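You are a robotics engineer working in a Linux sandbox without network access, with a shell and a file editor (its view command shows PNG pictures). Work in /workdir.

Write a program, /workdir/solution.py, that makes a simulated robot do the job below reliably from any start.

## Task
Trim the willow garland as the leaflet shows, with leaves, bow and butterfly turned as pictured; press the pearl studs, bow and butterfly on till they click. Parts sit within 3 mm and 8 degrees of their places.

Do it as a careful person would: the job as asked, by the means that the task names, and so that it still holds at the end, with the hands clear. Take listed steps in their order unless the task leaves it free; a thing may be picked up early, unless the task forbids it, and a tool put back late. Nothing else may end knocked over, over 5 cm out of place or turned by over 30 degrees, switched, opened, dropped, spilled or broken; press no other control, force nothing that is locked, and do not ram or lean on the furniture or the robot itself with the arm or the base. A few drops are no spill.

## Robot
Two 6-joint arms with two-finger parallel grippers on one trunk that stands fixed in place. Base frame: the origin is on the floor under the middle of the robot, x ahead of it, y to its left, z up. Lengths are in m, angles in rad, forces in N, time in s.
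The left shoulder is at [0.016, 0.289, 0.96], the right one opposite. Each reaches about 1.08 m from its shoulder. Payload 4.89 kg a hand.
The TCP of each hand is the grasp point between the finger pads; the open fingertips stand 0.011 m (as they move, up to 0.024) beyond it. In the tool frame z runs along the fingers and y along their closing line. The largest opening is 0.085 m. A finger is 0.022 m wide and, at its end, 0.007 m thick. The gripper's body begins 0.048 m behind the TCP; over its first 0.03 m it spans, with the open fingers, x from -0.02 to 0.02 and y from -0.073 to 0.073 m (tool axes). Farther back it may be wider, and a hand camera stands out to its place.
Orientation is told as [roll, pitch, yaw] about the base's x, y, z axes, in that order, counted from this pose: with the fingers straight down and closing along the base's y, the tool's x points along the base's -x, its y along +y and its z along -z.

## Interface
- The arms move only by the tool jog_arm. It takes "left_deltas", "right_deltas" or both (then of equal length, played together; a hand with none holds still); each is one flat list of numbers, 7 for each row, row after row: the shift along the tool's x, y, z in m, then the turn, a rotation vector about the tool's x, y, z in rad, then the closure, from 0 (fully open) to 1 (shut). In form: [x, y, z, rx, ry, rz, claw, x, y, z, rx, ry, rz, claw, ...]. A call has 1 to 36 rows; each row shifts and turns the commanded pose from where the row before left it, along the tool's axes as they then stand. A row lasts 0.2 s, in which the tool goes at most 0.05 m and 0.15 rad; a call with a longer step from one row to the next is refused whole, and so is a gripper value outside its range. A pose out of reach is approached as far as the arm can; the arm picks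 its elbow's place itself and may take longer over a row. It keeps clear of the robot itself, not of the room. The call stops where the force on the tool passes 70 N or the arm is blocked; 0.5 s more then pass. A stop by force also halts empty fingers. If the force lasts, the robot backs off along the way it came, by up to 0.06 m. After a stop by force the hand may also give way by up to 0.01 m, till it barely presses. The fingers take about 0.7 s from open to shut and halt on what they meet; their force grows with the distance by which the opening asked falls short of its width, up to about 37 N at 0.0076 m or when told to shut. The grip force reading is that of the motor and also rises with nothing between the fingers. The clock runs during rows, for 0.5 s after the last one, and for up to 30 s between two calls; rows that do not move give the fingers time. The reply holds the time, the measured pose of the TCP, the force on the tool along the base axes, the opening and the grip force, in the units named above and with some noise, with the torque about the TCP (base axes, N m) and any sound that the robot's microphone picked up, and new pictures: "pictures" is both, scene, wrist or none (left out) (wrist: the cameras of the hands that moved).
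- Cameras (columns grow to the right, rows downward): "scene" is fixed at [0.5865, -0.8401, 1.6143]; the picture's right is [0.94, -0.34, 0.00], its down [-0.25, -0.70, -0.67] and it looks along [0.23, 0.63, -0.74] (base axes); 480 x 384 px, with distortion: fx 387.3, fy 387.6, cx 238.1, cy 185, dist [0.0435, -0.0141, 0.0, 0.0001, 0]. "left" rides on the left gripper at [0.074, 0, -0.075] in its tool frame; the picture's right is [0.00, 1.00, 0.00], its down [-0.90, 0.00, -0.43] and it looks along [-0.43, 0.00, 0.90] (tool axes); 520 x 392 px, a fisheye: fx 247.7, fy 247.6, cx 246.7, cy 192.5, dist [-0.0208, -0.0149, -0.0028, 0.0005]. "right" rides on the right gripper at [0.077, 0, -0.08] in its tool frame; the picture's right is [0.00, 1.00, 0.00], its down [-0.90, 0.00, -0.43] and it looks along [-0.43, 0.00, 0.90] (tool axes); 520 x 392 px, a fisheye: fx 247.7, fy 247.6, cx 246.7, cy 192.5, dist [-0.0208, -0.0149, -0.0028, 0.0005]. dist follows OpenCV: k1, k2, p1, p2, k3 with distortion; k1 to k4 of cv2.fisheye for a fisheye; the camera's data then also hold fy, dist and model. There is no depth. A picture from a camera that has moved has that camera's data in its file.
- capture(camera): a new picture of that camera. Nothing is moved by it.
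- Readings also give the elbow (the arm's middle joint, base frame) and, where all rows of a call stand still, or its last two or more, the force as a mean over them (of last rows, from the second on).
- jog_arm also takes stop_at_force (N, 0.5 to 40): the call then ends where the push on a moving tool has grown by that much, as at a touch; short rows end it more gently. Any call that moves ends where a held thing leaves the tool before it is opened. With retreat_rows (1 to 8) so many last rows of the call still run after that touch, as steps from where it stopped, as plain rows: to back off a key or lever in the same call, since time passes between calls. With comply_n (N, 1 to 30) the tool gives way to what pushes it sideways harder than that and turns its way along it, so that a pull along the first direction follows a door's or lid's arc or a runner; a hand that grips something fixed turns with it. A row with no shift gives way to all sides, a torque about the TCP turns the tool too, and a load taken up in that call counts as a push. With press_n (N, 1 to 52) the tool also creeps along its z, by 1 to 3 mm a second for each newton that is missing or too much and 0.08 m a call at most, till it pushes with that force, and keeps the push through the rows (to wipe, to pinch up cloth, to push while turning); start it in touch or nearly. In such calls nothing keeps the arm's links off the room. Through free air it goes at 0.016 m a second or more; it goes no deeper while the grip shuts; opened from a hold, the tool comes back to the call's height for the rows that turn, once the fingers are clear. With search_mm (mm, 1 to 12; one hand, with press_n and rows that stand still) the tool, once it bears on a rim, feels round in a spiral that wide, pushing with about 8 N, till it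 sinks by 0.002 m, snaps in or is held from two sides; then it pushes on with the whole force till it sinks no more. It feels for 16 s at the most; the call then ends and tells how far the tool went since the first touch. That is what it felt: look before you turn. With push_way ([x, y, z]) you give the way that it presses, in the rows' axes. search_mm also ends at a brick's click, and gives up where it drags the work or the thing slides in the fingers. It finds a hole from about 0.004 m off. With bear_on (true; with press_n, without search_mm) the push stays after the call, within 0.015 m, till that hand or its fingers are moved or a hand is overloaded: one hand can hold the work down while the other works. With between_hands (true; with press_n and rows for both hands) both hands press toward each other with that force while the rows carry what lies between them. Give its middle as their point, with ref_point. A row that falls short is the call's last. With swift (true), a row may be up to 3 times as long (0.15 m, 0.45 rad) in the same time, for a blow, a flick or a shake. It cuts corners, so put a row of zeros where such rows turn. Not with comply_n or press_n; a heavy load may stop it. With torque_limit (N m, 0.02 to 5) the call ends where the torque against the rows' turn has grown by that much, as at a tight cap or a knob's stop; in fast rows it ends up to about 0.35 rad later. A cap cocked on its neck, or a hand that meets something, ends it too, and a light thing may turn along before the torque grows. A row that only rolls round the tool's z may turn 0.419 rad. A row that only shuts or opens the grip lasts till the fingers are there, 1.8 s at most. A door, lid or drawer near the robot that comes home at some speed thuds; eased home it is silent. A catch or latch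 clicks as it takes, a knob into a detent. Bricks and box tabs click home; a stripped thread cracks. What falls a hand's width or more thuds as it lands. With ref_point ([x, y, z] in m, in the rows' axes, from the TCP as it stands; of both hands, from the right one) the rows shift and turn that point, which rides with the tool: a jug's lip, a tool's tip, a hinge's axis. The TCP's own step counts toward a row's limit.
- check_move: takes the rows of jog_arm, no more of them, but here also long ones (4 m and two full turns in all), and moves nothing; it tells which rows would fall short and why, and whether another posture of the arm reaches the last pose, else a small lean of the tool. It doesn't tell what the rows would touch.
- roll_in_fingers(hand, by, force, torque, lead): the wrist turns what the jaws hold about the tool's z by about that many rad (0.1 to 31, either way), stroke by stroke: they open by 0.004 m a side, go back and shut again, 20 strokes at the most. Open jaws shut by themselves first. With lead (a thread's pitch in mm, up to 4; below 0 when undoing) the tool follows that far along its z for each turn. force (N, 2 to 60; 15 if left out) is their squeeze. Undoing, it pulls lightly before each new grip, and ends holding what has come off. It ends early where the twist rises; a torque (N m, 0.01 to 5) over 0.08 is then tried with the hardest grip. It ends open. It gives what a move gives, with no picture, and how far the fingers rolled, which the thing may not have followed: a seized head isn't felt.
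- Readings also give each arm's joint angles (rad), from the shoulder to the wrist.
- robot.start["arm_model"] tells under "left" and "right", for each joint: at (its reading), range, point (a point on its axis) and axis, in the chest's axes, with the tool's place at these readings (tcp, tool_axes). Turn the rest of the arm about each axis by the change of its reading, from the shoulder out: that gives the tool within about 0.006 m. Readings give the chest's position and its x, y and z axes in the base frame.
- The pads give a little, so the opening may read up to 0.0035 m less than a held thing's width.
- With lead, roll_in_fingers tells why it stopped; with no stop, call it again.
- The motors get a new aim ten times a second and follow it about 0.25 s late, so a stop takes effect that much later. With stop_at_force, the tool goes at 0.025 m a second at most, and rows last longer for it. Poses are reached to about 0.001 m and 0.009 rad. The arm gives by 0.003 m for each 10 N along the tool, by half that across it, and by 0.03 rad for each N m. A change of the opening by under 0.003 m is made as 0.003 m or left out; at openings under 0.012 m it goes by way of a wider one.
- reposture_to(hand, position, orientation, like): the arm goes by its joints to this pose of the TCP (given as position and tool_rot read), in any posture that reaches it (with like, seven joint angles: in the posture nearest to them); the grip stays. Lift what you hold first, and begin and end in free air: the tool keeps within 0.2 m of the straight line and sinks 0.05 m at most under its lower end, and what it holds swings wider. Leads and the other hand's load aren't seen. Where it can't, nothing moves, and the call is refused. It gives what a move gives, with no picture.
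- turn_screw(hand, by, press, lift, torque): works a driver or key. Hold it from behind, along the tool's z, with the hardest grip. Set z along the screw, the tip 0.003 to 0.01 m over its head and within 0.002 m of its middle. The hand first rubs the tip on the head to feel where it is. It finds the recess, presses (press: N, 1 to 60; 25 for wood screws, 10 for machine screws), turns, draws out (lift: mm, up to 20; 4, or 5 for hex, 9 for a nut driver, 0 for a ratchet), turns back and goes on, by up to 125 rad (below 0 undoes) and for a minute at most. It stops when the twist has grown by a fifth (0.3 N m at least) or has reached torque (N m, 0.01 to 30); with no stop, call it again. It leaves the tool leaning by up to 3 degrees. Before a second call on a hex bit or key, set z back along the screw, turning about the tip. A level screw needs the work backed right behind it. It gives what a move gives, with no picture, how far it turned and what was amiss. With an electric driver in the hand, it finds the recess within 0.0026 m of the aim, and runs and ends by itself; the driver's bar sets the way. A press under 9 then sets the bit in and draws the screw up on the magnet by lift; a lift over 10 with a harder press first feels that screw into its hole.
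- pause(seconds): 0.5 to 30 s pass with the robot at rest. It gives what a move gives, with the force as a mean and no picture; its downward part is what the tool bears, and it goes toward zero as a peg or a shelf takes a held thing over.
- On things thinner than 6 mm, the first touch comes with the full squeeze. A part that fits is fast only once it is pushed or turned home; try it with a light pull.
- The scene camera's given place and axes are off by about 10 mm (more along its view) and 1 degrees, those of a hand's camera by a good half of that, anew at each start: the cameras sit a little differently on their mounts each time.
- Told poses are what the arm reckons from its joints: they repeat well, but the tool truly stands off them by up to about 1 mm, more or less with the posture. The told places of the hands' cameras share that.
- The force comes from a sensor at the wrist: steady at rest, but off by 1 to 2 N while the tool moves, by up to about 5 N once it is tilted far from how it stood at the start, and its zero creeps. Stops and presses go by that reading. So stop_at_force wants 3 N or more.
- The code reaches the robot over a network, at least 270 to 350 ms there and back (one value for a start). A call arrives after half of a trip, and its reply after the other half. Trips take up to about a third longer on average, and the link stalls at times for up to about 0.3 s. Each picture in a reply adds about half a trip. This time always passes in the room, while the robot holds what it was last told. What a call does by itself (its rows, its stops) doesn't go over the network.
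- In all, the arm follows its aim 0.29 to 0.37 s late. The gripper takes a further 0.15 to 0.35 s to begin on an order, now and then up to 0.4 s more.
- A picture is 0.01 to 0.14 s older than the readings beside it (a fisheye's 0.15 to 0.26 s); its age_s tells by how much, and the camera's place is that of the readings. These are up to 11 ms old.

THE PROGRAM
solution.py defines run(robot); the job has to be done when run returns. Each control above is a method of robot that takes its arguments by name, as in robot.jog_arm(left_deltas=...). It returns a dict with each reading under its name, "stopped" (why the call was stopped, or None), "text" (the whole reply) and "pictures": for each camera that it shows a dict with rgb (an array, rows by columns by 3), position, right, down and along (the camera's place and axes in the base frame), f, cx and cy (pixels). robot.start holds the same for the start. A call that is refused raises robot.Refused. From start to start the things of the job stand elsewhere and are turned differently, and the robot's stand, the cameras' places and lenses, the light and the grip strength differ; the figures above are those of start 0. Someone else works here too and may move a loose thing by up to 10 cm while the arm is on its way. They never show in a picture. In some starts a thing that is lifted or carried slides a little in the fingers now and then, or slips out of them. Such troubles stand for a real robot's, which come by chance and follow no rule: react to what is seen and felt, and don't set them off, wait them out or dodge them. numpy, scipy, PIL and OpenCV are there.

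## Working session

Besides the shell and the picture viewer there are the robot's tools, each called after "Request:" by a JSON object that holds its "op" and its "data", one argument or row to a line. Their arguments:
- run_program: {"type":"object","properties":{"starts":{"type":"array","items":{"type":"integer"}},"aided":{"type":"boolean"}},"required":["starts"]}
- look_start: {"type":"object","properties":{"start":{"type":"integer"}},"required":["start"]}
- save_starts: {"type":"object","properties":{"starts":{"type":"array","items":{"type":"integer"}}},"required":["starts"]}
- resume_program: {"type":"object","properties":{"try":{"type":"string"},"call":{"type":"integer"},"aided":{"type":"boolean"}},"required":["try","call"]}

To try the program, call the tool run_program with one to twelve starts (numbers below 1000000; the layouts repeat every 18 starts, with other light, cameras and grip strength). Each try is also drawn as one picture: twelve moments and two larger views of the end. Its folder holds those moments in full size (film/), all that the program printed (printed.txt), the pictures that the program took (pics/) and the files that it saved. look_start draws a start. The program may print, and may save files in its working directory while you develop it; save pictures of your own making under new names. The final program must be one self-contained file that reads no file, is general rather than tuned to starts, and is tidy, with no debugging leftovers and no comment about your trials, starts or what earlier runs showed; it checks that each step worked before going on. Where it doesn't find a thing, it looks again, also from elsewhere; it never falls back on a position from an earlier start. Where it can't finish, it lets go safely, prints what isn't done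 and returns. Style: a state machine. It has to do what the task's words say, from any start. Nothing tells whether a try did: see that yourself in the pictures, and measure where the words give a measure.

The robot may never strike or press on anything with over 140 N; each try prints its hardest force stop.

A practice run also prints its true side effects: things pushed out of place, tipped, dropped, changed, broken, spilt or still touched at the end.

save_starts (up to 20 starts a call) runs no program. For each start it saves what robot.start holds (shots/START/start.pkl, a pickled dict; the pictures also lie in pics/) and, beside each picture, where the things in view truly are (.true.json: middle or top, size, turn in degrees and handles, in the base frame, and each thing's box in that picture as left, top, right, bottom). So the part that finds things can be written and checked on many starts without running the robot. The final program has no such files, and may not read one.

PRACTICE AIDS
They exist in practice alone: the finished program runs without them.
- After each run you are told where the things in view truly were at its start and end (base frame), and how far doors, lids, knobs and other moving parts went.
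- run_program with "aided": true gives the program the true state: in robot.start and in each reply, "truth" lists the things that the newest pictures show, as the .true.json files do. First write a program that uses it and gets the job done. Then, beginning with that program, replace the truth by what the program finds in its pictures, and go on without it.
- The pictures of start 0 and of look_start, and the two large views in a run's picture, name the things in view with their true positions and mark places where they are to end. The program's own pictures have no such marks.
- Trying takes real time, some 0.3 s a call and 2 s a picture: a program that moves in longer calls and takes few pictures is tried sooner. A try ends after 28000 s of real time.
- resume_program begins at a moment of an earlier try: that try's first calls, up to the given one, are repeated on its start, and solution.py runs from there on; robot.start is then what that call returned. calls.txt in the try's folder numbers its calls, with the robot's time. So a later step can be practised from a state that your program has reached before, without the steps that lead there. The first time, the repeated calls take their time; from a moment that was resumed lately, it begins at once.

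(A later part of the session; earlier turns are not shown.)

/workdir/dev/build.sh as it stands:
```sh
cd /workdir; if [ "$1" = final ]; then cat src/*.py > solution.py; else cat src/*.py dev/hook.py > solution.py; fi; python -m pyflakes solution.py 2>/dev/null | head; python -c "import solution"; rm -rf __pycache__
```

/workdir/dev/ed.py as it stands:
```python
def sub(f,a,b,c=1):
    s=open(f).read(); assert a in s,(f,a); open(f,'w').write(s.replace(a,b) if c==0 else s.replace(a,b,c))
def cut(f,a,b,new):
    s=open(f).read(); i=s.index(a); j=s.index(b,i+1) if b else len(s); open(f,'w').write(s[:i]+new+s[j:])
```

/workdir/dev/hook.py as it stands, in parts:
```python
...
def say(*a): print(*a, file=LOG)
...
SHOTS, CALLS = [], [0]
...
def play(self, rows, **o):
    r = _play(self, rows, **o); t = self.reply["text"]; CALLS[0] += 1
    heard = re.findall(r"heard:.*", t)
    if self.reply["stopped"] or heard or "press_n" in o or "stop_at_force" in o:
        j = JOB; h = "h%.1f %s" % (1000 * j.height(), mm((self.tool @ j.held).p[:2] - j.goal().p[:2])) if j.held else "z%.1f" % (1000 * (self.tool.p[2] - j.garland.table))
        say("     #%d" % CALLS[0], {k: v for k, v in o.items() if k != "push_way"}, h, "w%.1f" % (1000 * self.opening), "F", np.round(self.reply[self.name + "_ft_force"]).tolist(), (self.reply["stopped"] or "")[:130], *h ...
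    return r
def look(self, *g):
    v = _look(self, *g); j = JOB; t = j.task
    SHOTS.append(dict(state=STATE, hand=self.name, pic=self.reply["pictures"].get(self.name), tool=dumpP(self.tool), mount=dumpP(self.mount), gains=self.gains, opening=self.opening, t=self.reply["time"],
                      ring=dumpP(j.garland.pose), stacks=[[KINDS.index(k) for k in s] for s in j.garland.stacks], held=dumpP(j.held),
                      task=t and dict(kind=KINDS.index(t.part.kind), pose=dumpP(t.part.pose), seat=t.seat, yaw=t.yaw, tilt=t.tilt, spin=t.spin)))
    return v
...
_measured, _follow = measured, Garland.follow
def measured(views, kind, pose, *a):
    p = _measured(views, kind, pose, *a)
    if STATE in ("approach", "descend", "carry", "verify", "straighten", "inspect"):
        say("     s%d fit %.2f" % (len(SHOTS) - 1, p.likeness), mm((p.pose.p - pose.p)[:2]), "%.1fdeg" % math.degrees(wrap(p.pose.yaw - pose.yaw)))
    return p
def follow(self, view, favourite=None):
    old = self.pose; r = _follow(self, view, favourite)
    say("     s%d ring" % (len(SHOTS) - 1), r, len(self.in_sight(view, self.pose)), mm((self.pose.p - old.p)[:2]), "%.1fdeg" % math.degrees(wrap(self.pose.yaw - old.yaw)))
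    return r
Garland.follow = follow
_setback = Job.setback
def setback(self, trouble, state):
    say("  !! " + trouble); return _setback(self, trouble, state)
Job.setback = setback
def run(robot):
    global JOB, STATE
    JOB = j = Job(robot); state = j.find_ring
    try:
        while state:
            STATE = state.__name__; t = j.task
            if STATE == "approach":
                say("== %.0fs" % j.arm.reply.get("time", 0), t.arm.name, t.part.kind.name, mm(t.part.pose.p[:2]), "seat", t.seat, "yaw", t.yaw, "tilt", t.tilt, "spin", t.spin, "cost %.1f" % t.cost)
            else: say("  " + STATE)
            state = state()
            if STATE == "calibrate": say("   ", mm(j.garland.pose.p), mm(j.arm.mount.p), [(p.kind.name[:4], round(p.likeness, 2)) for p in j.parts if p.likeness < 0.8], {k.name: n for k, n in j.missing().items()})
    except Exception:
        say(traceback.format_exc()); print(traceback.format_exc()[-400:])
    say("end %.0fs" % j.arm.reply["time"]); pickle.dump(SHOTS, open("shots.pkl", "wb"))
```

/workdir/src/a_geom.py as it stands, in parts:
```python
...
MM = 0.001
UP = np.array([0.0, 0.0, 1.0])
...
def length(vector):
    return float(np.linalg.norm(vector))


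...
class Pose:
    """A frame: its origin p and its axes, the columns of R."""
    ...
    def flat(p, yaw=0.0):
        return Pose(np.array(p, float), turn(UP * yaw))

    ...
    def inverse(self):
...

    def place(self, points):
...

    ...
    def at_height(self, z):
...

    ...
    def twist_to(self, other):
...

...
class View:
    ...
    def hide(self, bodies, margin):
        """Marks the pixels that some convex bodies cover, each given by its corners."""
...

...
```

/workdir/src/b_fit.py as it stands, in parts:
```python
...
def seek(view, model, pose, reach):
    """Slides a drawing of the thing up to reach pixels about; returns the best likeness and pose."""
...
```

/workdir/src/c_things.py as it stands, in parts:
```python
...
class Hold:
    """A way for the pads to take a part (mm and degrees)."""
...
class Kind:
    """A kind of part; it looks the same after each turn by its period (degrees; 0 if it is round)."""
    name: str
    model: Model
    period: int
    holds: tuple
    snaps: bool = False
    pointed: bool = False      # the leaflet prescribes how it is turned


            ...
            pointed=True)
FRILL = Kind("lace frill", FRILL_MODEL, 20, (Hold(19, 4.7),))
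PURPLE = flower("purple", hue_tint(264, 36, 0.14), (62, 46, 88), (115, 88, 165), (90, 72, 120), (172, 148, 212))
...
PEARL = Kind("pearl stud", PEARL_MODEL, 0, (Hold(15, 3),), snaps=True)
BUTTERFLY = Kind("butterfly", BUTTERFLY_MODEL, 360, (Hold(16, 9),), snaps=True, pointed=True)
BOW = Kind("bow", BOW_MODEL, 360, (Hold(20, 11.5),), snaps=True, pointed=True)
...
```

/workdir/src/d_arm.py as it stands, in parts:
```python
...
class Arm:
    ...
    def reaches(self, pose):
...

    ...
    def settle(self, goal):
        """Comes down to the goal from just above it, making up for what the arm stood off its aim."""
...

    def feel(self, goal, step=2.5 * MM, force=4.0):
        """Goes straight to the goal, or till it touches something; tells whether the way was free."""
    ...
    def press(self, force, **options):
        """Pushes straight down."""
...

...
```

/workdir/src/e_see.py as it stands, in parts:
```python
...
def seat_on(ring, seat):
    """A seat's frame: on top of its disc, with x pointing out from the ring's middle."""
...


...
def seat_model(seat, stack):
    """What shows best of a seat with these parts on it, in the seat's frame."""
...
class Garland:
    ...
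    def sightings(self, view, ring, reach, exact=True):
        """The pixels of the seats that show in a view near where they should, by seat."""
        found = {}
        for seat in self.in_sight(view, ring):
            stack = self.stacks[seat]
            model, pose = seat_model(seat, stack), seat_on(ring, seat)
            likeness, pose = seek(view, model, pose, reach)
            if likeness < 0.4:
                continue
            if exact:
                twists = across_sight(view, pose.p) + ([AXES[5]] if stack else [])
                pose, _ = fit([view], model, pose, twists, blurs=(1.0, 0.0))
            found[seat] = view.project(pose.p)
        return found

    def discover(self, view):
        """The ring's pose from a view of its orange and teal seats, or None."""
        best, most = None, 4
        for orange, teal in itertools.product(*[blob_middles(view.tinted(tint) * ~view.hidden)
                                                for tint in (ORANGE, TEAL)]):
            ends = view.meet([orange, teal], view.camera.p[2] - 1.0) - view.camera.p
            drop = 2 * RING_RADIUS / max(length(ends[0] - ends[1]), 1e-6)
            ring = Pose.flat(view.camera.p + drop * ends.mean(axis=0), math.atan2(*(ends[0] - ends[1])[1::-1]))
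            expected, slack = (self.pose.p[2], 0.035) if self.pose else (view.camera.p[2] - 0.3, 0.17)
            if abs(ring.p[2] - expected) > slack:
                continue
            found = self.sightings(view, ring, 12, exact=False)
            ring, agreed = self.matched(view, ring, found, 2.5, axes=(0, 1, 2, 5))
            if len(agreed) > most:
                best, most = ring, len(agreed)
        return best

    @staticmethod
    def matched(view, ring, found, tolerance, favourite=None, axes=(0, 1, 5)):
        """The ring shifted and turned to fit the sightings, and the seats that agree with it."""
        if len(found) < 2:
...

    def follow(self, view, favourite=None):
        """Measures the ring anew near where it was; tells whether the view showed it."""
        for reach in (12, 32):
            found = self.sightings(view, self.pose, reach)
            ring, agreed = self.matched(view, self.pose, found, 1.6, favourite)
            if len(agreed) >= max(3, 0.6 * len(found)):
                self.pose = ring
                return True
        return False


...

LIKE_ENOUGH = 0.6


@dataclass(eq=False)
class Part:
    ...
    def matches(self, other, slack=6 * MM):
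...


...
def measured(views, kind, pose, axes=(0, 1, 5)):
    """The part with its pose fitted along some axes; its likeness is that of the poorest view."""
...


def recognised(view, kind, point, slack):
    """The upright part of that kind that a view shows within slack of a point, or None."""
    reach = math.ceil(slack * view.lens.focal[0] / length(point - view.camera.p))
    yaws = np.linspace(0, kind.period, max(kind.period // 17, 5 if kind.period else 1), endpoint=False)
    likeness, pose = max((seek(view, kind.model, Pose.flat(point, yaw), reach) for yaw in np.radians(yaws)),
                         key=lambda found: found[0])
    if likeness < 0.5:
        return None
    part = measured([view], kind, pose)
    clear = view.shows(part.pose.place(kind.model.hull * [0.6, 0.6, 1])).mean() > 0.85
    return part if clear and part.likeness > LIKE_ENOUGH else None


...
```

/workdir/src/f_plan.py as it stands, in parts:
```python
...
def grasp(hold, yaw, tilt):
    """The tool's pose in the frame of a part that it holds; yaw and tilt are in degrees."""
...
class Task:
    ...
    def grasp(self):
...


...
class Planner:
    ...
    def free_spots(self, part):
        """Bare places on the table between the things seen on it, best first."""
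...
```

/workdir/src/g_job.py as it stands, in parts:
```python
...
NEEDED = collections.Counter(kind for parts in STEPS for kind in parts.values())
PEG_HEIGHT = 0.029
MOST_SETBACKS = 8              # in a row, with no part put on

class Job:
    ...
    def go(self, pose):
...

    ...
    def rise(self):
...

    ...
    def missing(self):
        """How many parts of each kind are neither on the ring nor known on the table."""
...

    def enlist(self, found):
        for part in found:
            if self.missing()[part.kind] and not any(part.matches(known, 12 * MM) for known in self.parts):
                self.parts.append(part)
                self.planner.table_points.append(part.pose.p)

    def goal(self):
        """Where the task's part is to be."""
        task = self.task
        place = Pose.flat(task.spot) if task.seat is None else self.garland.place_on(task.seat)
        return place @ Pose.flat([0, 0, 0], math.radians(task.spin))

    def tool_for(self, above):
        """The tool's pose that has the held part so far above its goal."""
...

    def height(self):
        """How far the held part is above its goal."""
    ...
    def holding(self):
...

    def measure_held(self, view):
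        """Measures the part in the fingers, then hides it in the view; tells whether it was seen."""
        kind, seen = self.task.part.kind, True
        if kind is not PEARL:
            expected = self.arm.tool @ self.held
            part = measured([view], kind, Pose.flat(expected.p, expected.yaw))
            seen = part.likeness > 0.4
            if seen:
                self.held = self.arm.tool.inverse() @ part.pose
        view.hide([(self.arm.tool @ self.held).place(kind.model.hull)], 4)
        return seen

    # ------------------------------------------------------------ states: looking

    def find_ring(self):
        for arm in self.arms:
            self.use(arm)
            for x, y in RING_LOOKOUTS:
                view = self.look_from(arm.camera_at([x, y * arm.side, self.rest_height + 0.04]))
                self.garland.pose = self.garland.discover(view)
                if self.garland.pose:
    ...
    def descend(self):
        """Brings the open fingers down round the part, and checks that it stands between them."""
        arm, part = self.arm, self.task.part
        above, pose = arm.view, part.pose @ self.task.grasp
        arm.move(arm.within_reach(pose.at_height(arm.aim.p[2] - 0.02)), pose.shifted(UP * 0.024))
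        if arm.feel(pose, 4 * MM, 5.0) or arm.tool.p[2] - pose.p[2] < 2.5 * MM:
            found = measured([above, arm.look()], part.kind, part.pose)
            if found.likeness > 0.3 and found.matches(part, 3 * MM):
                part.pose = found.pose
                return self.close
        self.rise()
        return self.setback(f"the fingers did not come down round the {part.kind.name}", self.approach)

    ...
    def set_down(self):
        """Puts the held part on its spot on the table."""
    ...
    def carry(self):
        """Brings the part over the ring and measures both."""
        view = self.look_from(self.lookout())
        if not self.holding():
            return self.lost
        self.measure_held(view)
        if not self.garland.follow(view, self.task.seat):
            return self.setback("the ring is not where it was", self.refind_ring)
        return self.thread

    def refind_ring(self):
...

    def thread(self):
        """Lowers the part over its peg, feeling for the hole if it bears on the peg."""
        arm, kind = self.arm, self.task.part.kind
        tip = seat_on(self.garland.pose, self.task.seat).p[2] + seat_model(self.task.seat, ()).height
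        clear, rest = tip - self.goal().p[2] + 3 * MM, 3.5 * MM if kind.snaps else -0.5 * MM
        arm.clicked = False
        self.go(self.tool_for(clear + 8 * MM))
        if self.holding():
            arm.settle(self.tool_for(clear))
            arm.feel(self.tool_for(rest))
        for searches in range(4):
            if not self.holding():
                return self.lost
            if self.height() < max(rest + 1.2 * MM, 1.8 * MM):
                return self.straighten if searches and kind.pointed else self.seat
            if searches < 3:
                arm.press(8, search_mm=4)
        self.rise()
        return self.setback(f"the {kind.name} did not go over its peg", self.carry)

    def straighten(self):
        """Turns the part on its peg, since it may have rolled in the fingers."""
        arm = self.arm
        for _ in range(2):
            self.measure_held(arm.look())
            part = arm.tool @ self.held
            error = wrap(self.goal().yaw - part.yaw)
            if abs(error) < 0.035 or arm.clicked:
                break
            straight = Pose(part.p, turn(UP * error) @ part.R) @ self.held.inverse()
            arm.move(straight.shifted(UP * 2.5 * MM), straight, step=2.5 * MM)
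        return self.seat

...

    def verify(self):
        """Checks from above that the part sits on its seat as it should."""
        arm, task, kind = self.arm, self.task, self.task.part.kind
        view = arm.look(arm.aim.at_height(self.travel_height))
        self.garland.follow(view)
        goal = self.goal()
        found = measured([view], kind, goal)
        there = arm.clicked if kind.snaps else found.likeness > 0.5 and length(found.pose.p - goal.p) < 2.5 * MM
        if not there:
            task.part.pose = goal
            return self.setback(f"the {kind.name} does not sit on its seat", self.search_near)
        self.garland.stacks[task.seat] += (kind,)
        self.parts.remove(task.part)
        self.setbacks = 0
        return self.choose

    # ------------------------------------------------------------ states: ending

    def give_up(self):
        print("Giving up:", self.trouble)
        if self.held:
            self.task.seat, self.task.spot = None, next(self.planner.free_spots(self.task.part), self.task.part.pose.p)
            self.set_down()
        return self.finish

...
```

```bash
cd /workdir; python - <<'E'
exec(open('dev/ed.py').read())
f='src/e_see.py'
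sub(f,'if likeness < 0.4:\n                continue','if likeness < 0.33:\n                continue')
sub(f,'''            if len(agreed) >= max(3, 0.6 * len(found)):''','''            fewest = 2 if length(ring.p - self.pose.p) < 4 * MM else 3
            if len(agreed) >= max(fewest, 0.6 * len(found)):''')
sub(f,'''LIKE_ENOUGH = 0.6


''','')
sub(f,'part.likeness > LIKE_ENOUGH','part.likeness > kind.like_enough')
sub(f,'''            break
    return best


def parts_in''','''            break
    slid = np.abs(expected.twist_to(best.pose)[:5] / [2.2 * MM, 2.2 * MM, 2.2 * MM, 0.03, 0.03]).max() > 1
    return best if slid else measured([view], kind, Pose.flat(expected.p, best.pose.yaw))


def parts_in''')
f='src/c_things.py'
sub(f,'''    snaps: bool = False
''','''    like_enough: float = 0.72  # the likeness from which on a picture counts as showing it
    snaps: bool = False
''')
sub(f,'(Hold(19, 4.7),))','(Hold(19, 4.7),), like_enough=0.6)')
sub(f,'(Hold(16, 9),), snaps','(Hold(16, 9),), like_enough=0.6, snaps')
f='src/g_job.py'
sub(f,'PEG_HEIGHT = 0.029\n','SHOULDER = 0.0213              # where the pegs get thicker, over their discs\n')
cut(f,'    def enlist(self','    def goal','''    def enlist(self, found):
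        """Adds to the known parts, keeping of each kind the likeliest, as many as are needed."""
        fresh = [part for part in found if not any(part.matches(known, 12 * MM) for known in self.parts)]
        ranked = sorted(self.parts + fresh, key=lambda part: -part.likeness)
        self.parts.clear()
        for part in ranked:
            if self.missing()[part.kind]:
                self.parts.append(part)
        self.planner.table_points += [part.pose.p for part in fresh if part.likeness > 0.8]

''')
cut(f,'    def measure_held','    # ------------------------------------------------------------ states: looking','''    def measure_held(self, view):
        """Measures the part in the fingers, then hides it in the view; tells whether it was seen."""
        kind, tool = self.task.part.kind, self.arm.tool
        part = in_hand(view, kind, tool, tool @ self.held)
        if part.likeness > 0.5:
            self.held = tool.inverse() @ part.pose
        view.hide([(tool @ self.held).place(kind.model.hull)], 4)
        return part.likeness > 0.5

''')
sub(f,'if found.likeness > 0.3 and found.matches(part, 3 * MM):','if (found.likeness > 0.3 or part.kind is PEARL) and found.matches(part, 3 * MM):')
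sub(f,'''        self.measure_held(view)
        if not self.garland.follow(view, self.task.seat):
            return self.setback("the ring is not where it was", self.refind_ring)
        return self.thread
''','''        seen = self.measure_held(view)
        if not self.garland.follow(view, self.task.seat):
            return self.setback("the ring is not where it was", self.refind_ring)
        slide = self.task.grasp @ self.held
        if not seen or slide.lean > 0.2 or length(slide.p) > 8 * MM or not self.arm.reaches(self.tool_for(0.03)):
            return self.setback(f"the {self.task.part.kind.name} sits badly in the fingers", self.put_back)
        return self.thread

    def put_back(self):
        """Sets the held part down where it was taken."""
        task, pose = self.task, self.task.part.pose
        task.seat, task.spot, task.spin = None, pose.p, math.degrees(pose.yaw)
        if not self.arm.reaches(self.tool_for(0.03)):
            self.held = task.grasp.inverse()
        return self.set_down
''')
cut(f,'    def thread(self):','    def straighten','''    def thread(self):
        """Lowers the part over its peg, feeling for the hole where it bears on the peg's tip or shoulder."""
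        arm, kind, seat = self.arm, self.task.part.kind, self.task.seat
        disc = seat_on(self.garland.pose, seat).p[2] - self.goal().p[2]
        tip = disc + seat_model(seat, ()).height
        past = (tip if kind.snaps else disc + SHOULDER) - 3 * MM
        arm.clicked = False
        self.go(self.tool_for(tip + 12 * MM))
        if self.holding():
            arm.settle(self.tool_for(tip + 4 * MM))
            arm.feel(self.tool_for(3.5 * MM if kind.snaps else -0.5 * MM))
        pushes = 0
        while self.holding() and self.height() > past and pushes < 5:
            arm.press(8, **{"search_mm": 4} if pushes % 2 else {})
            pushes += 1
        if not self.holding():
            return self.lost
        if self.height() > tip - 2 * MM:
            self.rise()
            return self.setback(f"the {kind.name} did not go over its peg", self.carry)
        return self.straighten if pushes > 1 and kind.pointed else self.seat

''')
cut(f,'    def verify(self):','    # ------------------------------------------------------------ states: ending','''    def verify(self):
        """Checks from above that the part sits on its seat as it should."""
        arm, task, kind = self.arm, self.task, self.task.part.kind
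        view = arm.look(arm.aim.at_height(self.travel_height))
        self.garland.follow(view, without=task.seat)
        goal = self.goal()
        found = measured([view], kind, seek(view, kind.model, goal, 6)[1])
        there = arm.clicked if kind.snaps else found.likeness > 0.5 and length(found.pose.p - goal.p) < 3 * MM
        if not there:
            task.part.pose = goal
            return self.setback(f"the {kind.name} does not sit on its seat", self.search_near)
        self.garland.stacks[task.seat] += (kind,)
        self.parts.remove(task.part)
        self.setbacks = 0
        return self.choose

''')
sub(f,'''            self.task.seat, self.task.spot = None, next(self.planner.free_spots(self.task.part), self.task.part.pose.p)
            self.set_down()''','''            self.put_back()()''')
f='src/e_see.py'
sub(f,'def follow(self, view, favourite=None):','def follow(self, view, favourite=None, without=None):')
sub(f,'''            found = self.sightings(view, self.pose, reach)
''','''            found = self.sightings(view, self.pose, reach)
            found.pop(without, None)
''')
f='dev/hook.py'
sub(f,'def follow(self, view, favourite=None):','def follow(self, view, *a, **k):')
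sub(f,'_follow(self, view, favourite)','_follow(self, view, *a, **k)')
sub(f,'("approach", "descend", "carry", "verify", "straighten", "inspect")','("approach", "descend", "verify", "inspect")')
sub(f,'Garland.follow = follow','''Garland.follow = follow
_in_hand = in_hand
def in_hand(view, kind, tool, P):
    Q = _in_hand(view, kind, tool, P); y = tool.R[:, 1]; x = np.cross(y, UP); t = P.twist_to(Q.pose)
    say("     s%d hand %.2f x%.1f z%.1f p%.1f y%.1f" % (len(SHOTS) - 1, Q.likeness, t[:3] @ x * 1e3, t[2] * 1e3, math.degrees(t[3:] @ y), math.degrees(t[5])))
    return Q''')
sub(f,'(self.reply["stopped"] or "")[:130]','re.sub(r"stopped in row \\d+ \\(\\w+ hand\\): |; the commanded.*", "", self.reply["stopped"] or "").replace("the force on the tool changed by as much as was asked", "touch").replace("it sank and bears again, or is held from two sides", "sank")[:130]')
sub(f,'j.arm.reply.get("time", 0)','max(a.reply.get("time", 0) for a in j.arms)')
E
sh dev/build.sh; awk 'NR>1{printf "%.1f ", $2-p} {p=$2}' runs/009_start20/calls.txt | cut -c1-900
```

```text
3.2 2.8 3.7 4.2 5.3 5.3 3.9 5.6 2.7 2.7 2.5 2.7 2.7 14.9 4.2 3.7 4.1 5.4 5.3 3.9 6.7 2.7 2.7 2.5 2.7 2.8 15.9 6.4 8.0 2.1 2.1 7.1 2.5 2.5 2.5 2.5 2.4 2.5 2.5 2.5 2.5 2.3 2.5 2.7 2.7 19.7 1.8 2.2 1.6 2.1 5.0 2.2 1.8 1.3 2.4 2.0 2.1 1.6 2.2 2.9 2.2 1.8 2.1 5.2 1.6 2.2 2.0 3.3 2.0 2.1 1.6 2.5 4.7 2.4 1.8 3.6 1.7 2.0 3.9 3.5 1.9 2.2 1.6 2.4 3.0 2.2 1.8 3.5 1.8 2.0 5.0 4.9 1.9 2.2 1.6 2.3 3.6 2.8 1.8 3.6 1.7 2.0 4.7 1.8 2.2 1.5 2.2 3.6 2.0 1.8 3.6 1.7 2.0 4.1 3.8 1.6 3.1 1.6 2.2 2.8 2.2 1.8 3.6 1.6 1.9 4.6 1.8 2.2 1.5 2.8 3.7 2.6 1.8 2.1 18.5 2.2 2.0 4.1 1.8 2.2 1.6 2.2 2.9 2.4 1.7 1.5 6.3 1.7 2.0 3.0 1.8 2.2 1.5 2.8 3.2 2.3 1.8 2.7 1.8 2.0 3.6 3.6 1.8 2.1 1.6 1.8 1.8 3.3 2.2 2.1 3.3 1.8 2.2 1.5 3.0 3.4 2.6 1.7 2.8 1.8 1.9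 3.8 1.8 2.2 1.6 2.9 3.4 2.2 1.8 3.0 1.7 2.0 2.9 1.8 2.2 1.6 2.8 3.1 2.3 1.8 2.7 1.8 2.0 3.7 1.7 2.2 1.5 2.3 3.8 1.9 1.8 1.7 3.6 1.9 2.0 2.2 1.8 3.3 1.8 2.1 1.6 2.0 3.1 2.2 
```

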